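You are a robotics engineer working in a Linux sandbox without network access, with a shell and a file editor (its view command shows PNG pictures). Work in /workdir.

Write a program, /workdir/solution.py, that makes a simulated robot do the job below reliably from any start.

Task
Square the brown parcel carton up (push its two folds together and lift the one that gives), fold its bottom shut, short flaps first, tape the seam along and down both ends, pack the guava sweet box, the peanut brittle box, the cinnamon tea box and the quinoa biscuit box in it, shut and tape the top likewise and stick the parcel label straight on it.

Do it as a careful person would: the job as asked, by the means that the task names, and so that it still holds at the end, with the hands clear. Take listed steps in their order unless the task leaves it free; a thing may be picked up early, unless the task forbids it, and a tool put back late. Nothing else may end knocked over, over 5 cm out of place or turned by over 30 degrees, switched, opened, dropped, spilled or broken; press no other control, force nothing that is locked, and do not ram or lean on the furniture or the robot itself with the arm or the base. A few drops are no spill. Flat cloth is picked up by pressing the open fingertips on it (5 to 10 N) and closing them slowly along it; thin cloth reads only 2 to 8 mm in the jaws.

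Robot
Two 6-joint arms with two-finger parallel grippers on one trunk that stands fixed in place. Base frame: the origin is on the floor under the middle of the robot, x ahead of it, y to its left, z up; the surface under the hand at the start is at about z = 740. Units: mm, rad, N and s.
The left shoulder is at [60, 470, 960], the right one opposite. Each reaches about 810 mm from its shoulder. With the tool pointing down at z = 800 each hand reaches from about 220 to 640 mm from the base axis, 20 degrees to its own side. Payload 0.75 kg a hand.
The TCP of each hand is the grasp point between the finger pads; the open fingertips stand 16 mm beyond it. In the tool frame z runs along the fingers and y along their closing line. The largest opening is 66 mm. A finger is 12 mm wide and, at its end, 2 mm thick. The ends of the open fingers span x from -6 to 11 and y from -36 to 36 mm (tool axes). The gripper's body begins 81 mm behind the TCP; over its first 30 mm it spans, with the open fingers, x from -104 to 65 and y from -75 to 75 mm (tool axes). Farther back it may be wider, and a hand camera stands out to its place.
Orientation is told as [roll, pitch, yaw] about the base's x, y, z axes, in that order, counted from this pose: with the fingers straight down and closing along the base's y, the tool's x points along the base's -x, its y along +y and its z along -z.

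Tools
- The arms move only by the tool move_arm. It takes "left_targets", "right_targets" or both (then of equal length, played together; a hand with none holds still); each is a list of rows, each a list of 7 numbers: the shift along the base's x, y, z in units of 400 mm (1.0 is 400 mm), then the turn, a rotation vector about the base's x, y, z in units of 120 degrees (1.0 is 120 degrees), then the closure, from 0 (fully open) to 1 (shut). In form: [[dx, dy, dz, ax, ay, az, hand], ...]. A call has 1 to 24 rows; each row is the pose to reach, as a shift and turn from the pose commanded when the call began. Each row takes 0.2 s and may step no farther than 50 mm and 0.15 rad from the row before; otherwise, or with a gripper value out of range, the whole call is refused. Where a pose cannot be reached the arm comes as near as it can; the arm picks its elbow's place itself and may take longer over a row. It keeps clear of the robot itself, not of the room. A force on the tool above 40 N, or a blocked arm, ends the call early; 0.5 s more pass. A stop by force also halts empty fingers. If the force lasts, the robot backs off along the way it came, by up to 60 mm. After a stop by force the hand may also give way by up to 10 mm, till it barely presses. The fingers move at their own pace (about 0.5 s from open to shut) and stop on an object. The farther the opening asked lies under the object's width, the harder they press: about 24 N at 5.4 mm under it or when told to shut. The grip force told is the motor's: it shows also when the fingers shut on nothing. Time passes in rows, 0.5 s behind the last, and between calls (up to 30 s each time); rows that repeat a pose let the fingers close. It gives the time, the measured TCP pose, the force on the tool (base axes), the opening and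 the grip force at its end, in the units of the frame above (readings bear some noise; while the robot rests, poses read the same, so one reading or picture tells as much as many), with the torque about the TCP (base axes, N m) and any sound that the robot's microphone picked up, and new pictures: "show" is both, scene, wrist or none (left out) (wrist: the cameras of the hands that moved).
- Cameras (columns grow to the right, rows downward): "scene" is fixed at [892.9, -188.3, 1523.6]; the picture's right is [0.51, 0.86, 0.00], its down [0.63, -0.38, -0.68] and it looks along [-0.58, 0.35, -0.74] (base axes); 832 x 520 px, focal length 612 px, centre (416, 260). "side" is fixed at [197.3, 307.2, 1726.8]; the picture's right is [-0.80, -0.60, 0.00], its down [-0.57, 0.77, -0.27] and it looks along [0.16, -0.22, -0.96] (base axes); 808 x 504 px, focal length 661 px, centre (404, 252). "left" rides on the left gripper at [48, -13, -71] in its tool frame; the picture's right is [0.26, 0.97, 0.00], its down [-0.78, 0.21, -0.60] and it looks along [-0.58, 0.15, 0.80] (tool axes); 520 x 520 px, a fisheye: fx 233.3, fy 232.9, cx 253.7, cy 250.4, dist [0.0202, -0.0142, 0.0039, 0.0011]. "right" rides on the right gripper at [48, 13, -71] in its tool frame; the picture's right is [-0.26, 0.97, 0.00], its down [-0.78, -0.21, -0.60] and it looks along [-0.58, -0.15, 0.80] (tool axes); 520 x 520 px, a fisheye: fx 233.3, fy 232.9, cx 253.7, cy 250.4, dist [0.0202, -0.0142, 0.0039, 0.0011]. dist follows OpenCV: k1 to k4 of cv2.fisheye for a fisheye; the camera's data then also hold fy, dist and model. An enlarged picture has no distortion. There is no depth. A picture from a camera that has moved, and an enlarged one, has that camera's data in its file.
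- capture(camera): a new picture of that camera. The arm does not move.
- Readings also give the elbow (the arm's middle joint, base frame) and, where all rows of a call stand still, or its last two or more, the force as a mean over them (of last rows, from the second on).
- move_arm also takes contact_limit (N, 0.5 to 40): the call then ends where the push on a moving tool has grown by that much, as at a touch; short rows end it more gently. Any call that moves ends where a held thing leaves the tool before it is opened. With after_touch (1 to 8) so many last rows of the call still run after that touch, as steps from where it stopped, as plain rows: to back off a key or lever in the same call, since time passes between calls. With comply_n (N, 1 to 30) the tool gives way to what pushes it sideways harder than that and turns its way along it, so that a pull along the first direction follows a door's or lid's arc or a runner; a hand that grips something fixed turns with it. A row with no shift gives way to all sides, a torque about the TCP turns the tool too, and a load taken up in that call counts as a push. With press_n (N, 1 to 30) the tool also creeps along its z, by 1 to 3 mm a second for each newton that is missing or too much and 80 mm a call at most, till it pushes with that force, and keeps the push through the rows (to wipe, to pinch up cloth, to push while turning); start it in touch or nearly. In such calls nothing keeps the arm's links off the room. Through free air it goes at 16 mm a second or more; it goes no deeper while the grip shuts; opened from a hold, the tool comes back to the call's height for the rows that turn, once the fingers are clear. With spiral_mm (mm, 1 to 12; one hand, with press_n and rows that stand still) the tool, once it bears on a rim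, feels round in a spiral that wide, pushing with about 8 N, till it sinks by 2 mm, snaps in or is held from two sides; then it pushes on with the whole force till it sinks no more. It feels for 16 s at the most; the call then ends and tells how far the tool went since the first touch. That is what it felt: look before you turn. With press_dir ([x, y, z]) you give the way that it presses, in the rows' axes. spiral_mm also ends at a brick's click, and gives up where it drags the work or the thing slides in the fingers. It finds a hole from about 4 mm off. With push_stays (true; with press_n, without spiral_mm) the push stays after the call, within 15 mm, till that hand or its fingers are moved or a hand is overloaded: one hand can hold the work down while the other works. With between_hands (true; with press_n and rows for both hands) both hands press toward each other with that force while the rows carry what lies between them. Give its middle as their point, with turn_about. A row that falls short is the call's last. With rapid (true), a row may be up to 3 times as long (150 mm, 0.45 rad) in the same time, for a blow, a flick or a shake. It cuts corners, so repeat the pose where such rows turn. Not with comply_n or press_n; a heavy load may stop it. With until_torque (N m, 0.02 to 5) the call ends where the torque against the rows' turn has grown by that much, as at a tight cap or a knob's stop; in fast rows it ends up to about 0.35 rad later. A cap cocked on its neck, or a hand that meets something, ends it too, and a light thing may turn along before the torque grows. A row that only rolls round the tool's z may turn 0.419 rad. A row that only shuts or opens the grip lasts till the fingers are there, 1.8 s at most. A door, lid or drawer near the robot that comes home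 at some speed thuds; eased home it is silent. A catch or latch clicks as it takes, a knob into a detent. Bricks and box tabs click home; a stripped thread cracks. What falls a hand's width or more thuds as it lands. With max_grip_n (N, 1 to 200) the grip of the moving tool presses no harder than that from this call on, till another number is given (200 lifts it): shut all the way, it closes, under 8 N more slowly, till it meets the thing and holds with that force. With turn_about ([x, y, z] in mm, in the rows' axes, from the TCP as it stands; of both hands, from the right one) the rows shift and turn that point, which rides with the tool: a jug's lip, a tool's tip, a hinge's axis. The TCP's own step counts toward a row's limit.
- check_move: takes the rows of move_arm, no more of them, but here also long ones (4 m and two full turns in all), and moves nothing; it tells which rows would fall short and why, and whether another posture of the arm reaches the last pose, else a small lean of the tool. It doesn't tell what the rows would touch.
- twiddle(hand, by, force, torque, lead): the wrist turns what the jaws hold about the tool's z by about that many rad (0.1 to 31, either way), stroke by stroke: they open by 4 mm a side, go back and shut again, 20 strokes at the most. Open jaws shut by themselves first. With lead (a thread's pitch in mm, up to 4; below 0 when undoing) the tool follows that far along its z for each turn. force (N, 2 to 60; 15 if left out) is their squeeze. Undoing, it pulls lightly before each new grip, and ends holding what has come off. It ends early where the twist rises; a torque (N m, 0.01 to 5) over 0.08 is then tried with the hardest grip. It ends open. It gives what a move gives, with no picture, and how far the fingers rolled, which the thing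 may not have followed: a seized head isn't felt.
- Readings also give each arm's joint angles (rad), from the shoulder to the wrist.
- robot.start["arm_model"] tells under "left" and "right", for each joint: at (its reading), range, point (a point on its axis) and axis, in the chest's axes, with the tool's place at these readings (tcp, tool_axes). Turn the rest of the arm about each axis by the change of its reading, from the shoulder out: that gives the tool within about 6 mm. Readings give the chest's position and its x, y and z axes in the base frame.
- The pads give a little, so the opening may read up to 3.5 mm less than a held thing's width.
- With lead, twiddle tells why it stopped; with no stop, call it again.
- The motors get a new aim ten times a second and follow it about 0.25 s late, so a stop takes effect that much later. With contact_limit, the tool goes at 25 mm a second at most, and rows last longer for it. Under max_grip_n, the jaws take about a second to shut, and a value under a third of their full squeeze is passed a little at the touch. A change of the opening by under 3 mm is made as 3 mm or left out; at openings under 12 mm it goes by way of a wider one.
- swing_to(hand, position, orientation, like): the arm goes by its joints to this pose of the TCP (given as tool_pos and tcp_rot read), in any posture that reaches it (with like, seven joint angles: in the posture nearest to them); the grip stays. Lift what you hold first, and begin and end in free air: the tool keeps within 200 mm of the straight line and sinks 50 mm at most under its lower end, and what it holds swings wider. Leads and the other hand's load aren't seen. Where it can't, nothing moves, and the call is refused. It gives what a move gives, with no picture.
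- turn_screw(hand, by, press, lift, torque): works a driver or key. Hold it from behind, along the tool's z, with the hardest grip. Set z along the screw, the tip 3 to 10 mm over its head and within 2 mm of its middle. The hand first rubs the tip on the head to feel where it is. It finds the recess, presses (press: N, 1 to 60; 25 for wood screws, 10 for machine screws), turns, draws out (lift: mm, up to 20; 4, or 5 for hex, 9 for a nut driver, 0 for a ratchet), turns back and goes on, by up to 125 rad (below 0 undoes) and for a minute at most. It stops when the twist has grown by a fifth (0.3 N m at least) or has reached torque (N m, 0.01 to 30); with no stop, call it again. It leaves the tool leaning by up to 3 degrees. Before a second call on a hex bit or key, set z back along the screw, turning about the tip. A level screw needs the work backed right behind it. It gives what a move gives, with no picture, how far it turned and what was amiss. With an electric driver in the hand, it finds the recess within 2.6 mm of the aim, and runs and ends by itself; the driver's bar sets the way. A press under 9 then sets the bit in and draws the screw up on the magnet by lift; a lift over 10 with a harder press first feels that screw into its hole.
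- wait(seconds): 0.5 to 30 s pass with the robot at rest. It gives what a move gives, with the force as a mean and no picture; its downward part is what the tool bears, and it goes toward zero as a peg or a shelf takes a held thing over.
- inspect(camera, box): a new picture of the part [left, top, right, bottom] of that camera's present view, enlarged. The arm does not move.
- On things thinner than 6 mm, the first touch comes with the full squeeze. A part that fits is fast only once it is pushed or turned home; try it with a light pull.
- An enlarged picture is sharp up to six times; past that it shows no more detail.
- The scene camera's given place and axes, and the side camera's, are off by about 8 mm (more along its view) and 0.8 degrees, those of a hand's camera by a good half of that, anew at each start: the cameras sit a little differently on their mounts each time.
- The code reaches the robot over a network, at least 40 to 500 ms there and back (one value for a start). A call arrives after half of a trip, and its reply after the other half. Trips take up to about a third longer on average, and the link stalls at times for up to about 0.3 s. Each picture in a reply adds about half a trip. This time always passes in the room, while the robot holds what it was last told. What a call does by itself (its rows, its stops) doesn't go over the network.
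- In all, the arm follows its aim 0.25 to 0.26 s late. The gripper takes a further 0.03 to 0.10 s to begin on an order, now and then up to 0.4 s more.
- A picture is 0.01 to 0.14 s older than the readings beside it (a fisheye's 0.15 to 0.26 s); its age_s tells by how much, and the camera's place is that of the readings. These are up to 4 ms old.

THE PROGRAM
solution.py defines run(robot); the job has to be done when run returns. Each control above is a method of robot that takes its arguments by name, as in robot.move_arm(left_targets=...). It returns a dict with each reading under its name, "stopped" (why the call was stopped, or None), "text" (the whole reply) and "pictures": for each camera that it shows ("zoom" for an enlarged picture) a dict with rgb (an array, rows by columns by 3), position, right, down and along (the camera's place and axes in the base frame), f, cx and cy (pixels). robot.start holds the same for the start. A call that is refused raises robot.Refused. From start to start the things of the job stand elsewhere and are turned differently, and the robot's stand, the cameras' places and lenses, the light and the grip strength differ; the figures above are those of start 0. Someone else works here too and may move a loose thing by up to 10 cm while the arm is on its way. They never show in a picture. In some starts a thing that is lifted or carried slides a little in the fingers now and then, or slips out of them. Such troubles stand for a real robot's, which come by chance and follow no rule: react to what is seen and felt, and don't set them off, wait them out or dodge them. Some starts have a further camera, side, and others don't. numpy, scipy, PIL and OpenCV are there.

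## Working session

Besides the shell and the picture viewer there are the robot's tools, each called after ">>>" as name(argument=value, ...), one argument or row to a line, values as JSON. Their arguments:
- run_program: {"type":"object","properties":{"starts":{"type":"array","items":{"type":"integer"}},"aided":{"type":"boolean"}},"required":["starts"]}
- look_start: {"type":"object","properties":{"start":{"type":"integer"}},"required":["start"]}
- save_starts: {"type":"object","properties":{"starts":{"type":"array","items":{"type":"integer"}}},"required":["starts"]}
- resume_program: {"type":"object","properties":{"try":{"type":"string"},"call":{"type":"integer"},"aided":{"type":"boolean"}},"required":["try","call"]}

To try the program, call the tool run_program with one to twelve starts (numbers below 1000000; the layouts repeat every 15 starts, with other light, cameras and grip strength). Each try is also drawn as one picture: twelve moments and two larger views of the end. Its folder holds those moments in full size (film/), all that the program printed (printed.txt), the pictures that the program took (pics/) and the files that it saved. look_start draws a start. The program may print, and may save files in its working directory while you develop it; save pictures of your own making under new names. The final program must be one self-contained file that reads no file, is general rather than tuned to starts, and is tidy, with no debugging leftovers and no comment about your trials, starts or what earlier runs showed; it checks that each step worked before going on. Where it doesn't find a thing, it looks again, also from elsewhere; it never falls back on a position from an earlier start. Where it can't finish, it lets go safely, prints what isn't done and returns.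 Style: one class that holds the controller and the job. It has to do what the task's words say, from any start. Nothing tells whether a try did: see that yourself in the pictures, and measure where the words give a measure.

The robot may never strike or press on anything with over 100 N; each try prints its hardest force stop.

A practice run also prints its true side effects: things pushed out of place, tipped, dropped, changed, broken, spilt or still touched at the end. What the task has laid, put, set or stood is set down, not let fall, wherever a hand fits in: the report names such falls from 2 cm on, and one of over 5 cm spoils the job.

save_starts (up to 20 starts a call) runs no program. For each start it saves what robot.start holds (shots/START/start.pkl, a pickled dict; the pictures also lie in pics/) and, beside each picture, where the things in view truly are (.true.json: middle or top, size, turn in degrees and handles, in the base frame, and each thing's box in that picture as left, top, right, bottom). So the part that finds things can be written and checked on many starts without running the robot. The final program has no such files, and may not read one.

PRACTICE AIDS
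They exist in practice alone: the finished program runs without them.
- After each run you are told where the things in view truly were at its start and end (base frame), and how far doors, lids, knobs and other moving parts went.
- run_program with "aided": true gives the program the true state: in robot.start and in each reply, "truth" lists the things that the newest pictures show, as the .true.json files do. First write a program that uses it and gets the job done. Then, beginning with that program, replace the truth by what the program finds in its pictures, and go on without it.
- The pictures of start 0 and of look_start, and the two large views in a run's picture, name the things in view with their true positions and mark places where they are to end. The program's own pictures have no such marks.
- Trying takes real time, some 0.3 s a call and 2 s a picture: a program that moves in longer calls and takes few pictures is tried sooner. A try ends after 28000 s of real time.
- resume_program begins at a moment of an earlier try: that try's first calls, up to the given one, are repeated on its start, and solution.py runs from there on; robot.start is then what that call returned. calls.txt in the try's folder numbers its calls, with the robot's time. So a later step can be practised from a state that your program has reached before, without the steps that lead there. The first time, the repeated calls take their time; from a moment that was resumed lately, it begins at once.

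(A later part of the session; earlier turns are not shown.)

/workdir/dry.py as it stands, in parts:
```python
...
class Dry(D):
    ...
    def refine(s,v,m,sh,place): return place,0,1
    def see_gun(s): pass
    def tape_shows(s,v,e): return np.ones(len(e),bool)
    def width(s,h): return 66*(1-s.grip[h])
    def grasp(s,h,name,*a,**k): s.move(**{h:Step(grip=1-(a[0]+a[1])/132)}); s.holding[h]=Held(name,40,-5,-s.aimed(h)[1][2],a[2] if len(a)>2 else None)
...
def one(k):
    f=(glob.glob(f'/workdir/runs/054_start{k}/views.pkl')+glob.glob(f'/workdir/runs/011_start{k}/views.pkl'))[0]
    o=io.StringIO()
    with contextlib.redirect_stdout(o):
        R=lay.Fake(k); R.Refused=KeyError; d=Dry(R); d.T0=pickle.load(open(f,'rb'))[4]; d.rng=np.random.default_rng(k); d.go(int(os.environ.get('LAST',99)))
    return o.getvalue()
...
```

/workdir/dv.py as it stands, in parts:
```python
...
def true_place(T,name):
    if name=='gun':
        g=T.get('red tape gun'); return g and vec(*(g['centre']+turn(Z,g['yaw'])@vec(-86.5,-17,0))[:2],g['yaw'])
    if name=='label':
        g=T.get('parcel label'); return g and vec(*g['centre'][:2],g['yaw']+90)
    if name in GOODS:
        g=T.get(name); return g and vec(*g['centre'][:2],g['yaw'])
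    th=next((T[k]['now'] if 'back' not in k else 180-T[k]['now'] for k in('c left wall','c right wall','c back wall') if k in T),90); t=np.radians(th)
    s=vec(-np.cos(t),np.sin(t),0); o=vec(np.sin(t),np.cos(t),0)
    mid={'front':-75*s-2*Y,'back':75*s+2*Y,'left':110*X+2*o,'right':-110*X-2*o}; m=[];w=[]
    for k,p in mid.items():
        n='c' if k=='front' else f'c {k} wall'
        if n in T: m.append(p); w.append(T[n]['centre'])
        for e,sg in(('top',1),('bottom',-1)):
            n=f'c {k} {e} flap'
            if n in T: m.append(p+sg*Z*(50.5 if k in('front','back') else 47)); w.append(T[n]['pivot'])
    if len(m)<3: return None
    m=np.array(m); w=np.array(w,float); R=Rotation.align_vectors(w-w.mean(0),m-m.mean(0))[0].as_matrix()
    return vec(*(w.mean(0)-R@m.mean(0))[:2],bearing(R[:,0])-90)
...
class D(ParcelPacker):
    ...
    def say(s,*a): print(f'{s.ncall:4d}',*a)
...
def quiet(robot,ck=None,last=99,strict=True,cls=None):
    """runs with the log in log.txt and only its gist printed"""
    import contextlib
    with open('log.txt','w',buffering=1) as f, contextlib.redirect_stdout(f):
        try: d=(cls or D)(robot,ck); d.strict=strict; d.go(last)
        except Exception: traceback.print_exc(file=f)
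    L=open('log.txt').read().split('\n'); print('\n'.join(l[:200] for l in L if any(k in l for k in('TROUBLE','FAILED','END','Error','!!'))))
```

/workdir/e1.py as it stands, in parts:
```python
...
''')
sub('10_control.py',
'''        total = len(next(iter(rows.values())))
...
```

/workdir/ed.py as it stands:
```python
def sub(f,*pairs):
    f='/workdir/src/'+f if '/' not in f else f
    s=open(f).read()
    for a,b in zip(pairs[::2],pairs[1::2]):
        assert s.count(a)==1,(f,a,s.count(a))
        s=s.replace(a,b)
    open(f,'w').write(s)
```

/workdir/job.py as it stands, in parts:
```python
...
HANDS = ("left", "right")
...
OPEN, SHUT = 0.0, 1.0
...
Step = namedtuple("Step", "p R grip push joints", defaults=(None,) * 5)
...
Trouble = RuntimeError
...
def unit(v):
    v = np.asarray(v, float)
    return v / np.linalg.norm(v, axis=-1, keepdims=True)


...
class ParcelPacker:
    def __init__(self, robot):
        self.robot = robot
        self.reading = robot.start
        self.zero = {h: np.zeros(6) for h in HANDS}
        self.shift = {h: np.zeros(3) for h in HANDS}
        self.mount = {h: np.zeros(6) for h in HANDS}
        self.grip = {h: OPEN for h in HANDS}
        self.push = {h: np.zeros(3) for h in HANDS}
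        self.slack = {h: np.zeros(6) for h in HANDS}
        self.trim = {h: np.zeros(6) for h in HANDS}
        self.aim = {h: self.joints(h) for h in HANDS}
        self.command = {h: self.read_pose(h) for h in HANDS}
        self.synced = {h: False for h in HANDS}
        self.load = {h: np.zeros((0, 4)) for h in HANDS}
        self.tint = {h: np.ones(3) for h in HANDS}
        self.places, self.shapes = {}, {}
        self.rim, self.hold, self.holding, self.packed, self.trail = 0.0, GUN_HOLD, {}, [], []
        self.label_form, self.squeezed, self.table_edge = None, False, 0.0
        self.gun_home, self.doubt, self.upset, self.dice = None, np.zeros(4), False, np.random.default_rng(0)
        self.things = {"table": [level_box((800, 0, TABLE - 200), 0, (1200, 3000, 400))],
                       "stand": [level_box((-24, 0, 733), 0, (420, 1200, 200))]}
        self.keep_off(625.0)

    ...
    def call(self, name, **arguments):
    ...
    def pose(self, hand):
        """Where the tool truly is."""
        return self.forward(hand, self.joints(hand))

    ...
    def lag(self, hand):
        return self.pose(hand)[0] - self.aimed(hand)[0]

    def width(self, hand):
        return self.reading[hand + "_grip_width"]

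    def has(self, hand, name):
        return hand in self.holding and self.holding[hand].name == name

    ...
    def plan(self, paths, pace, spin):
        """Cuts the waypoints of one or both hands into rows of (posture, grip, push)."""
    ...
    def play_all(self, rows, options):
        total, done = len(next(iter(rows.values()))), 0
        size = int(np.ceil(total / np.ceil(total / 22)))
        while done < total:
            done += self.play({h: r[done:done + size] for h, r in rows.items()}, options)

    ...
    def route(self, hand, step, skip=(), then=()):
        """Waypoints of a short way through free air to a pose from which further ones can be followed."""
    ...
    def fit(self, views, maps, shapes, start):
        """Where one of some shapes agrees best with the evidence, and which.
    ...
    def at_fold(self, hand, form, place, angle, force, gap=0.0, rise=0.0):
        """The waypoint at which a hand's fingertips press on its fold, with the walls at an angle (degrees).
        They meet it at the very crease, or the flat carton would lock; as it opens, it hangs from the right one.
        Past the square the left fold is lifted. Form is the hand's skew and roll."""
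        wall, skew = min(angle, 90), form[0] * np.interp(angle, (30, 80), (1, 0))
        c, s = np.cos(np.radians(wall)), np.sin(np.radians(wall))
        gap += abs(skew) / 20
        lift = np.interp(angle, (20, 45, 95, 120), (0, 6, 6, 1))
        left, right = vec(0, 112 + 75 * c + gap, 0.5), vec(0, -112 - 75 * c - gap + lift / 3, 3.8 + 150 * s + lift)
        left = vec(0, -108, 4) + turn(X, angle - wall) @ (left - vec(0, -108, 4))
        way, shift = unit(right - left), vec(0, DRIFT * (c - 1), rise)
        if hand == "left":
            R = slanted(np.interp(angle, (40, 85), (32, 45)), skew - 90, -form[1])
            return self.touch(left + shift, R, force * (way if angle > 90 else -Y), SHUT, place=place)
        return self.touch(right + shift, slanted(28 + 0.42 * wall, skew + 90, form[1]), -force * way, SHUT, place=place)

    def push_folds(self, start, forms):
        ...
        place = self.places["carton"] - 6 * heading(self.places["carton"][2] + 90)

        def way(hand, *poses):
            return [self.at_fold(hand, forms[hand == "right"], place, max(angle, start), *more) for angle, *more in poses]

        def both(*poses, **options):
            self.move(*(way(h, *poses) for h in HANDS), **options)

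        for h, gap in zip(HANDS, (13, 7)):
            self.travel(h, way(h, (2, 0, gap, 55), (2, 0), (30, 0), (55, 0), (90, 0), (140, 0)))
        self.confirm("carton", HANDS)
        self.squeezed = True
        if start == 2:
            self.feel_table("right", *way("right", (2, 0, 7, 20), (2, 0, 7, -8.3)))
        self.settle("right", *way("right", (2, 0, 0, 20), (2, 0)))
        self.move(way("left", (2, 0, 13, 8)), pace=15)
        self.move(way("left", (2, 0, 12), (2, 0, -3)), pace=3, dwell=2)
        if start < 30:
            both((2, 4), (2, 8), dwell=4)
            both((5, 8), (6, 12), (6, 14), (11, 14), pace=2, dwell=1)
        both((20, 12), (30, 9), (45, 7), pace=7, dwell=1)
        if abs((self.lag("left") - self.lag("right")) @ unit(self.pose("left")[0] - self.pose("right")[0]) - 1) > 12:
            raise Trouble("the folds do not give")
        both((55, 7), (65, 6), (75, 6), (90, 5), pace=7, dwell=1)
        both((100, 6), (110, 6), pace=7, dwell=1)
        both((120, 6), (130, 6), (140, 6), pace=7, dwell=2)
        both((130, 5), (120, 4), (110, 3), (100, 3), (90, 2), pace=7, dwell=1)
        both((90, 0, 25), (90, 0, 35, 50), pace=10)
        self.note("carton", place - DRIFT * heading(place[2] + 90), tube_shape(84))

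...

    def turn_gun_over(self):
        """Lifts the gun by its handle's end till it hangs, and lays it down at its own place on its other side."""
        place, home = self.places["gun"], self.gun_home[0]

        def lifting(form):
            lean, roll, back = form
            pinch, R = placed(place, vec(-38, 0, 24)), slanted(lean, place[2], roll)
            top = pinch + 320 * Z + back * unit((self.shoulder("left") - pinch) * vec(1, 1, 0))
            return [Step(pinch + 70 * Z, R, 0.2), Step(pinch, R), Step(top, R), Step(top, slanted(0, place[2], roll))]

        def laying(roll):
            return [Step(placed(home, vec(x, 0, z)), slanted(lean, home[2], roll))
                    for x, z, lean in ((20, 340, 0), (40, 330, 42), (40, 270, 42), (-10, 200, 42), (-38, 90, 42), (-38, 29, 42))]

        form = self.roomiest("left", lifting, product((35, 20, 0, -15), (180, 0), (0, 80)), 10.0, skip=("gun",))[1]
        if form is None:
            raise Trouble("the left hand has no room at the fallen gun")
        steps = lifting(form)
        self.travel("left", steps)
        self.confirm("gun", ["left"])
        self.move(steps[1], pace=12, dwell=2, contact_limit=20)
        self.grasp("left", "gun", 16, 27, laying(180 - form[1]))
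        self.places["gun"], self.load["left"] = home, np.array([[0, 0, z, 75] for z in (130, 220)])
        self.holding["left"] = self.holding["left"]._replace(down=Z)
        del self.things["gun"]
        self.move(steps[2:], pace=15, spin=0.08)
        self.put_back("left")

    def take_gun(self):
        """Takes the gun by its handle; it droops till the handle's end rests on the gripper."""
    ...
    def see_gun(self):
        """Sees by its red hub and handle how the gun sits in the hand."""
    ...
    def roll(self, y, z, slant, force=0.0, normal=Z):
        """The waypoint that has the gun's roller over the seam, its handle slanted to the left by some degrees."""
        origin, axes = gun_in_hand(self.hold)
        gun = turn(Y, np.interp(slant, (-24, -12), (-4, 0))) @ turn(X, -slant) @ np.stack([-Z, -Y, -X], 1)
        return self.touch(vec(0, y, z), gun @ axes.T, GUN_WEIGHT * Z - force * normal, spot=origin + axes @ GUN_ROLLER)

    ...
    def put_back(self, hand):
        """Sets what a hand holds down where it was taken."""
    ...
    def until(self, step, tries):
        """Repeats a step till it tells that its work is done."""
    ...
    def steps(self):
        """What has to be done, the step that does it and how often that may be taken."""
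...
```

```bash
cd /workdir && python3 - <<'E'
from ed import sub
sub('30_carton.py','''3.8 + 150 * s + lift)''','''self.crease + 150 * s + lift)''',
'''        for h, gap in zip(HANDS, (13, 7)):
''','''        def squeeze(*poses, **options):
            both(*poses, **options)
            apart = (self.lag("left") - self.lag("right")) @ unit(self.pose("left")[0] - self.pose("right")[0])
            if abs(apart - 1) > 12:
                self.crease += np.sign(apart)
                raise Trouble("the folds do not give" if apart > 0 else "a fold has slipped off the fingers")

        for h, gap in zip(HANDS, (13, 7)):
''','''            both((2, 4), (2, 8), dwell=4)
            both((5, 8), (6, 12), (6, 14), (11, 14), pace=2, dwell=1)
        both((20, 12), (30, 9), (45, 7), pace=7, dwell=1)
        if abs((self.lag("left") - self.lag("right")) @ unit(self.pose("left")[0] - self.pose("right")[0]) - 1) > 12:
            raise Trouble("the folds do not give")
''','''            squeeze((2, 4), (2, 8), dwell=4)
            squeeze((5, 8), (6, 12), (6, 14), (11, 14), pace=2, dwell=1)
        squeeze((20, 12), (30, 9), (45, 7), pace=7, dwell=1)
''')
sub('10_control.py','''self.label_form, self.squeezed, self.table_edge = None, False, 0.0''','''self.label_form, self.squeezed, self.crease, self.table_edge = None, False, 3.3, 0.0''')
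s=open('dry.py').read()
s=s.replace("    def see_gun(s): pass\n","    def see_gun(s): pass\n    def fit(s,v,m,sh,place): return place,0\n")
open('dry.py','w').write(s)
E
python3 build.py; grep -n "self.places\[.gun.\]\|gun_home" job.py | head -20
cat > solution.py <<'E'
import sys; sys.path.insert(0,'/workdir')
from dv import *
class E(D):
    drop=None
    def gun(s,tag):
        s.call('capture',camera='scene'); g=s.T.get('red tape gun')
        if not g: s.call('capture',camera='left'); g=s.T.get('red tape gun')
        s.say(tag,g and (g['handles'][0],g['centre'],g['yaw'],g['tilt']),'tcp',s.pose('left')[0],'w',s.width('left'),'carton',true_place(s.T,'carton'))
    def travel(s,hand,steps,skip=()):
        if s.drop is not None and s.has('left','gun'):
            s.drop-=1
            if s.drop<0:
                rows=s.plan({hand:s.route(hand,steps[0],skip,steps[1:])},30.,.11)[hand]; n=max(1,int(len(rows)*(s.drop+1))); s.drop=None
                s.play_all({hand:rows[:n]},{}); s.gun('before drop'); s.move(Step(grip=.2),dwell=4); s.move(Step(grip=SHUT),dwell=4); raise Trouble('not dropped')
        super().travel(hand,steps,skip)
    def gun_is_over(s):
        r=super().gun_is_over(); s.say('  over',r,s.places['gun']); s.gun('   truth'); return r
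    def move(s,*a,**k):
        if sys._getframe(1).f_code.co_name in('turn_gun_over','put_back') and s.has('left','gun') and len(s.holding['left'].origin)>2:
            path=a[0] if a else k.pop('left')
            for st in ([path] if isinstance(path,Step) else path): super().move(st,**k); s.gun('   wp')
        else: super().move(*a,**k)
    def trial(s):
        if s.drop is None: return True
        s.take_gun(); s.travel('left',[s.roll(200,70,30),s.roll(124,-48,85)]); s.put_back('left')
    def go(s,last):
        for d in (1.1,1.3,.5,.8,1.5,.95):
            s.say('== drop',d); s.drop=d; s.until(s.trial,2); s.until(s.gun_back,3)
def run(robot):
    quiet(robot,'/workdir/runs/077_start37/s08_329.ck',strict=False,cls=E)
E
```

```text
330:        self.gun_home, self.doubt, self.upset, self.dice = None, np.zeros(4), False, np.random.default_rng(0)
1380:        place, lie = self.fit([view], [self.evidence(view, COLOURS["gun"])], shapes, self.places["gun"])
1382:        place = place if over else self.places["gun"]
1388:        place, home = self.places["gun"], self.gun_home[0]
1408:        self.places["gun"], self.load["left"] = home, np.array([[0, 0, z, 75] for z in (130, 220)])
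1417:            place = self.places["gun"]
1430:        self.gun_home = self.gun_home or (self.places["gun"], (above, grasp))
1431:        self.grasp("left", "gun", 16, 27, self.gun_home[1])
1432:        self.places["gun"] = self.gun_home[0]
1441:        if not self.gun_is_over() and np.linalg.norm(wrap(self.places["gun"] - self.gun_home[0], vec(9e3, 9e3, 360)) * vec(1, 1, 2)) < 35:
```

>>> resume_program(
  try="077_start37",
  call=329,
  aided=true,
)

```text
start 37: the program ran to its end; ended at 933 s after 124 calls; force stops 0; side effects: parcel gun is still touched; picture: runs/079_start37/film.png
truly, at the start (base frame, mm): brown parcel carton middle [376.0, 266.0, 742.0], turned -52.0 degrees; guava sweet box middle [370.0, -262.0, 768.0], turned 72.0 degrees; brown parcel carton inside top [340.0, 238.0, 818.0], turned -52.0 degrees; peanut brittle box middle [404.0, -156.0, 766.0], turned 72.0 degrees; cinnamon tea box middle [288.0, -236.0, 769.0], turned 72.0 degrees; quinoa biscuit box middle [322.0, -130.0, 767.0], turned 72.0 degrees; parcel label middle [526.0, -71.0, 815.0], turned -81.0 degrees; brown parcel carton left wall middle [354.0, 293.0, 748.0], turned to 2.0 degrees (shut 90.0, open 0.0); brown parcel carton left bottom flap middle [287.0, 241.0, 748.0], turned to 0.0 degrees (shut 90.0, open 0.0); brown parcel carton front bottom flap middle [306.0, 211.0, 742.0], turned to 0.0 degrees (shut 90.0, open 0.0); brown parcel carton left top flap middle [420.0, 346.0, 748.0], turned to 0.0 degrees (shut 90.0, open 0.0); brown parcel carton front top flap middle [445.0, 321.0, 742.0], turned to 0.0 degrees (shut 90.0, open 0.0); brown parcel carton back wall middle [468.0, 148.0, 751.0], turned to 178.0 degrees (shut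 90.0, open 0.0); brown parcel carton back bottom flap middle [399.0, 93.0, 751.0], turned to 0.0 degrees (shut 90.0, open 0.0); brown parcel carton back top flap middle [538.0, 203.0, 751.0], turned to 0.0 degrees (shut 90.0, open 0.0); goods board middle [346.0, -196.0, 744.0], turned 72.0 degrees
truly, at the end (base frame, mm): brown parcel carton middle [333.0, 254.0, 866.0], turned -99.0 degrees; guava sweet box middle [370.0, -262.0, 768.0], turned 72.0 degrees; brown parcel carton inside top [408.0, 242.0, 911.0], turned -99.0 degrees; peanut brittle box middle [404.0, -156.0, 766.0], turned 72.0 degrees; cinnamon tea box middle [288.0, -236.0, 769.0], turned 72.0 degrees; quinoa biscuit box middle [322.0, -130.0, 767.0], turned 72.0 degrees; parcel label middle [526.0, -71.0, 815.0], turned -81.0 degrees; red tape gun middle [458.0, 579.0, 795.0], turned 0.0 degrees; brown parcel carton left wall middle [426.0, 350.0, 866.0], turned to 88.6 degrees (shut 90.0, open 0.0); brown parcel carton left top flap middle [426.0, 350.0, 782.0], turned to -0.0 degrees (shut 90.0, open 0.0); brown parcel carton right bottom flap middle [397.0, 167.0, 913.0], turned to 90.0 degrees (shut 90.0, open 0.0); brown parcel carton right wall middle [390.0, 130.0, 866.0], turned to 88.6 degrees (shut 90.0, open 0.0); brown parcel carton left bottom flap middle [419.0, 313.0, 913.0], turned to 90.0 degrees (shut 90.0, open 0.0); brown parcel carton back bottom flap middle [446.0, 232.0, 917.0], turned to 90.2 degrees (shut 90.0, open 0.0); brown parcel carton front bottom flap middle [370.0, 248.0, 917.0], turned to 90.3 degrees (shut 90.0, open 0.0); brown parcel carton front top flap middle [332.0, 254.0, 778.0], turned to -0.3 degrees (shut 90.0, open 0.0)
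truly, parts that move: brown parcel carton left wall turns from 90 (shut) to 0 (open) degrees: 2 at the start, 2 to 135 on the way, 88.6 at the end; brown parcel carton left bottom flap turns from 90 (shut) to 0 (open) degrees: 0 at the start, 0 to 141.5 on the way, 90 at the end; brown parcel carton front bottom flap turns from 90 (shut) to 0 (open) degrees: 0 at the start, -0.8 to 90.3 on the way, 90.3 at the end; brown parcel carton left top flap turns from 90 (shut) to 0 (open) degrees: 0 at the start, 0 to 0 on the way, -0 at the end; brown parcel carton front top flap turns from 90 (shut) to 0 (open) degrees: 0 at the start, -0.6 to 3.1 on the way, -0.3 at the end; brown parcel carton back wall turns from 90 (shut) to 0 (open) degrees: 178 at the start, 45 to 178 on the way, 91.4 at the end; brown parcel carton back bottom flap turns from 90 (shut) to 0 (open) degrees: 0 at the start, -5.6 to 90.3 on the way, 90.2 at the end; brown parcel carton back top flap turns from 90 (shut) to 0 (open) degrees: 0 at the start, 0 to 2.7 on the way, 1.5 at the end
 348 TROUBLE the gun has slipped from the left hand [('trial', 25), ('put_back', 1769), ('travel', 14)]
 360 TROUBLE the left hand has no room at the fallen gun [('gun_back', 1443), ('take_gun', 1422), ('turn_gun_over', 1402)]
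 370 TROUBLE the left hand has no room at the fallen gun [('gun_back', 1443), ('take_gun', 1422), ('turn_gun_over', 1402)]
 401 TROUBLE a move was cut short (out of reach) [('gun_back', 1443), ('take_gun', 1422), ('turn_gun_over', 1412)]
 414 TROUBLE a move was cut short (out of reach) [('withdraw', 1782), ('put_back', 1771), ('move', 21)]
 427 TROUBLE a move was cut short (out of reach) [('withdraw', 1782), ('put_back', 1771), ('move', 21)]
 440 TROUBLE a move was cut short (out of reach) [('withdraw', 1782), ('put_back', 1771), ('move', 21)]
 453 TROUBLE a move was cut short (out of reach) [('withdraw', 1782), ('put_back', 1771), ('move', 21)]
RuntimeError: a move was cut short (out of reach)
```

```bash
cd /workdir && cut -c1-230 runs/079_start37/log.txt | head -90
```

```text
resume /workdir/runs/077_start37/s08_329.ck
 329 == drop 1.1
 332   loca gun 0 [363.5 563.8  -1. ] moved [13.2  1.  -1.5] err [-4.7  0.2  0. ] q86 s88 
 334   over 0 [363.5 563.8  -1. ]
 335    truth ([361.0, 564.0, 769.0], [455.0, 579.0, 769.0], -1.0, 0) tcp [ 270.8  536.7 1080.8] w 65.8 carton [419.  263.2 -11.2]
 338   conf gun 0 [366.2 563.8  -1. ] moved [2.8 0.  0. ] err [-2.   0.2  0. ] q89 s96 
 345 before drop ([477.0, 555.0, 1184.0], [476.0, 482.0, 1123.0], -91.0, 87) tcp [ 478.   530.  1154.7] w 21.8 carton [419.  263.2 -11.2]
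 348 TROUBLE the gun has slipped from the left hand [('trial', 25), ('put_back', 1769), ('travel', 14)]
 350   loca gun None [478.2 530.8   0.5] moved [0. 0. 0.] err [197.8 127.4 -38.5] q45 s54 
 352   loca gun 0 [348.2 452.8  30.2] moved [-130.   -78.    29.8] err [67.8 49.4 -8.8] q57 s71 
 354   over 1 [ 368.2  458.3 -141.2]
 355    truth ([253.0, 426.0, 760.0], [337.0, 471.0, 767.0], 39.0, 175) tcp [ 252.   458.9 1078.6] w 66.1 carton [408.2 240.   -9.2]
 357   loca gun 0 [ 252.2  423.3 -135.5] moved [-116.   -35.     5.8] err [-28.2  19.9   5.5] q69 s84 
 359   over 1 [250.2 425.3  37.8]
 360    truth ([253.0, 426.0, 760.0], [337.0, 471.0, 767.0], 39.0, 175) tcp [ 158.6  442.9 1081.4] w 66.1 carton [408.2 240.   -9.2]
 360 TROUBLE the left hand has no room at the fallen gun [('gun_back', 1443), ('take_gun', 1422), ('turn_gun_over', 1402)]
 362   loca gun 0 [250.7 426.8  36.6] moved [ 0.5  1.5 -1.1] err [-29.7  23.4  -2.4] q82 s89 
 364   over 1 [253.2 427.3  40.6]
 365    truth ([253.0, 426.0, 760.0], [337.0, 471.0, 767.0], 39.0, 175) tcp [ 157.3  446.8 1080. ] w 66.1 carton [408.2 240.   -9.2]
 367   loca gun 0 [251.2 427.3  38.1] moved [-2.   0.  -2.5] err [-29.2  23.9  -0.9] q81 s89 
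 369   over 1 [255.  428.3  40.1]
 370    truth ([253.0, 426.0, 760.0], [337.0, 471.0, 767.0], 39.0, 175) tcp [ 156.5  446.5 1079.8] w 66.1 carton [408.2 240.   -9.2]
 370 TROUBLE the left hand has no room at the fallen gun [('gun_back', 1443), ('take_gun', 1422), ('turn_gun_over', 1402)]
 372   loca gun 0 [253.  428.   37.6] moved [-2.  -0.2 -2.5] err [-27.5  24.7  -1.4] q83 s89 
 374   over 1 [255.5 432.   39.6]
 375    truth ([253.0, 426.0, 760.0], [337.0, 471.0, 767.0], 39.0, 175) tcp [ 157.9  446.3 1080.3] w 66.1 carton [408.2 240.   -9.2]
 377   loca gun 0 [255.  429.5  35.9] moved [-0.5 -2.5 -3.8] err [-25.5  26.2  -3.1] q83 s88 
 379   over 1 [255.5 429.8  38.1]
 380    truth ([253.0, 426.0, 760.0], [337.0, 471.0, 767.0], 39.0, 175) tcp [ 159.6  446.7 1080.5] w 66.1 carton [408.2 240.   -9.2]
 382   conf gun 0 [256.2 429.3  39.1] moved [ 0.8 -0.5  1. ] err [-24.2  25.9   0.1] q90 s96 
 386    wp ([231.0, 413.0, 1031.0], [260.0, 414.0, 941.0], 38.0, 105) tcp [ 225.   407.7 1082.1] w 21.8 carton [408.3 240.   -9.2]
 388    wp ([238.0, 417.0, 1032.0], [277.0, 427.0, 946.0], 39.0, 113) tcp [ 225.4  405.9 1082.2] w 22.0 carton [408.3 240.   -9.2]
 392    wp ([357.0, 564.0, 1031.0], [323.0, 581.0, 943.0], -179.0, 111) tcp [ 371.2  563.6 1081.1] w 21.8 carton [408.2 240.   -9.2]
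 394    wp ([411.0, 565.0, 1019.0], [443.0, 582.0, 931.0], -1.0, 70) tcp [ 389.5  564.5 1066.4] w 21.8 carton [408.2 240.   -9.2]
 396    wp ([417.0, 565.0, 970.0], [455.0, 581.0, 885.0], -2.0, 65) tcp [ 391.8  565.1 1016.5] w 22.0 carton [408.2 240.   -9.2]
 398    wp ([383.0, 564.0, 910.0], [457.0, 582.0, 852.0], 0.0, 38) tcp [342. 564. 945.] w 21.8 carton [408.2 240.   -9.2]
 400    wp ([364.0, 560.0, 814.0], [455.0, 578.0, 796.0], 0.0, 11) tcp [312.6 560.8 831.6] w 21.8 carton [408.3 239.9  -9.2]
 401 TROUBLE a move was cut short (out of reach) [('gun_back', 1443), ('take_gun', 1422), ('turn_gun_over', 1412)]
 405    wp ([377.0, 564.0, 1026.0], [392.0, 581.0, 934.0], 0.0, 81) tcp [ 370.   562.6 1080.3] w 21.8 carton [408.2 240.   -9.2]
 407    wp ([418.0, 565.0, 1022.0], [462.0, 582.0, 940.0], 0.0, 62) tcp [ 391.   563.9 1067.8] w 21.8 carton [408.2 240.   -9.2]
 409    wp ([416.0, 565.0, 968.0], [457.0, 583.0, 884.0], 0.0, 64) tcp [ 390.4  564.7 1014.6] w 21.8 carton [408.2 240.   -9.2]
 411    wp ([384.0, 566.0, 910.0], [458.0, 584.0, 852.0], 1.0, 38) tcp [342.8 565.2 945.4] w 21.8 carton [408.2 240.   -9.2]
 413    wp ([364.0, 563.0, 813.0], [456.0, 580.0, 796.0], 0.0, 11) tcp [312.7 563.3 831.2] w 21.8 carton [408.3 239.9  -9.2]
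 414 TROUBLE a move was cut short (out of reach) [('withdraw', 1782), ('put_back', 1771), ('move', 21)]
 418    wp ([379.0, 564.0, 1027.0], [397.0, 581.0, 935.0], 0.0, 79) tcp [ 371.   562.7 1081.1] w 21.8 carton [408.2 240.   -9.2]
 420    wp ([415.0, 565.0, 1023.0], [454.0, 582.0, 937.0], 0.0, 66) tcp [ 391.2  564.2 1070. ] w 22.0 carton [408.2 240.   -9.2]
 422    wp ([418.0, 566.0, 971.0], [456.0, 583.0, 885.0], 0.0, 66) tcp [ 393.6  565.8 1018.2] w 21.8 carton [408.2 240.   -9.2]
 424    wp ([384.0, 564.0, 911.0], [457.0, 582.0, 853.0], 0.0, 38) tcp [343.  563.1 947. ] w 21.8 carton [408.2 240.   -9.2]
 426    wp ([367.0, 562.0, 815.0], [458.0, 580.0, 797.0], 0.0, 11) tcp [314.6 563.1 833.4] w 21.8 carton [408.3 239.9  -9.2]
 427 TROUBLE a move was cut short (out of reach) [('withdraw', 1782), ('put_back', 1771), ('move', 21)]
 431    wp ([376.0, 563.0, 1025.0], [392.0, 581.0, 932.0], -1.0, 80) tcp [ 369.6  562.7 1079.4] w 21.8 carton [408.2 240.   -9.2]
 433    wp ([416.0, 565.0, 1019.0], [457.0, 582.0, 935.0], 0.0, 64) tcp [ 390.9  563.8 1067.2] w 22.0 carton [408.2 240.   -9.2]
 435    wp ([417.0, 566.0, 970.0], [456.0, 583.0, 885.0], -1.0, 65) tcp [ 392.8  566.1 1018. ] w 21.8 carton [408.2 240.   -9.2]
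 437    wp ([384.0, 565.0, 908.0], [458.0, 584.0, 851.0], 1.0, 37) tcp [341.8 564.7 944.4] w 21.8 carton [408.2 240.   -9.2]
 439    wp ([364.0, 562.0, 813.0], [455.0, 579.0, 796.0], 0.0, 11) tcp [311.5 562.4 832.2] w 21.8 carton [408.3 239.9  -9.2]
 440 TROUBLE a move was cut short (out of reach) [('withdraw', 1782), ('put_back', 1771), ('move', 21)]
 444    wp ([376.0, 563.0, 1024.0], [391.0, 580.0, 932.0], -1.0, 81) tcp [ 370.7  562.3 1079.3] w 21.8 carton [408.2 240.   -9.2]
 446    wp ([416.0, 565.0, 1021.0], [460.0, 582.0, 939.0], 0.0, 62) tcp [ 390.   564.2 1069.2] w 22.0 carton [408.2 240.   -9.2]
 448    wp ([417.0, 565.0, 969.0], [457.0, 582.0, 884.0], -1.0, 65) tcp [ 392.8  564.3 1017.7] w 21.8 carton [408.2 240.   -9.2]
 450    wp ([384.0, 566.0, 908.0], [458.0, 584.0, 851.0], 1.0, 37) tcp [342.  565.  944.6] w 21.8 carton [408.2 240.   -9.2]
 452    wp ([366.0, 562.0, 812.0], [458.0, 579.0, 795.0], 0.0, 11) tcp [313.4 562.9 831.9] w 21.8 carton [408.3 239.9  -9.2]
 453 TROUBLE a move was cut short (out of reach) [('withdraw', 1782), ('put_back', 1771), ('move', 21)]
Traceback (most recent call last):
  File "/workdir/dv.py", line 127, in quiet
    try: d=(cls or D)(robot,ck); d.strict=strict; d.go(last)
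                                                  ~~~~^^^^^^
  File "solution.py", line 28, in go
    s.say('== drop',d); s.drop=d; s.until(s.trial,2); s.until(s.gun_back,3)
                                                      ~~~~~~~^^^^^^^^^^^^^^
  File "/workdir/job.py", line 1812, in until
    raise Trouble(reason)
RuntimeError: a move was cut short (out of reach)
```

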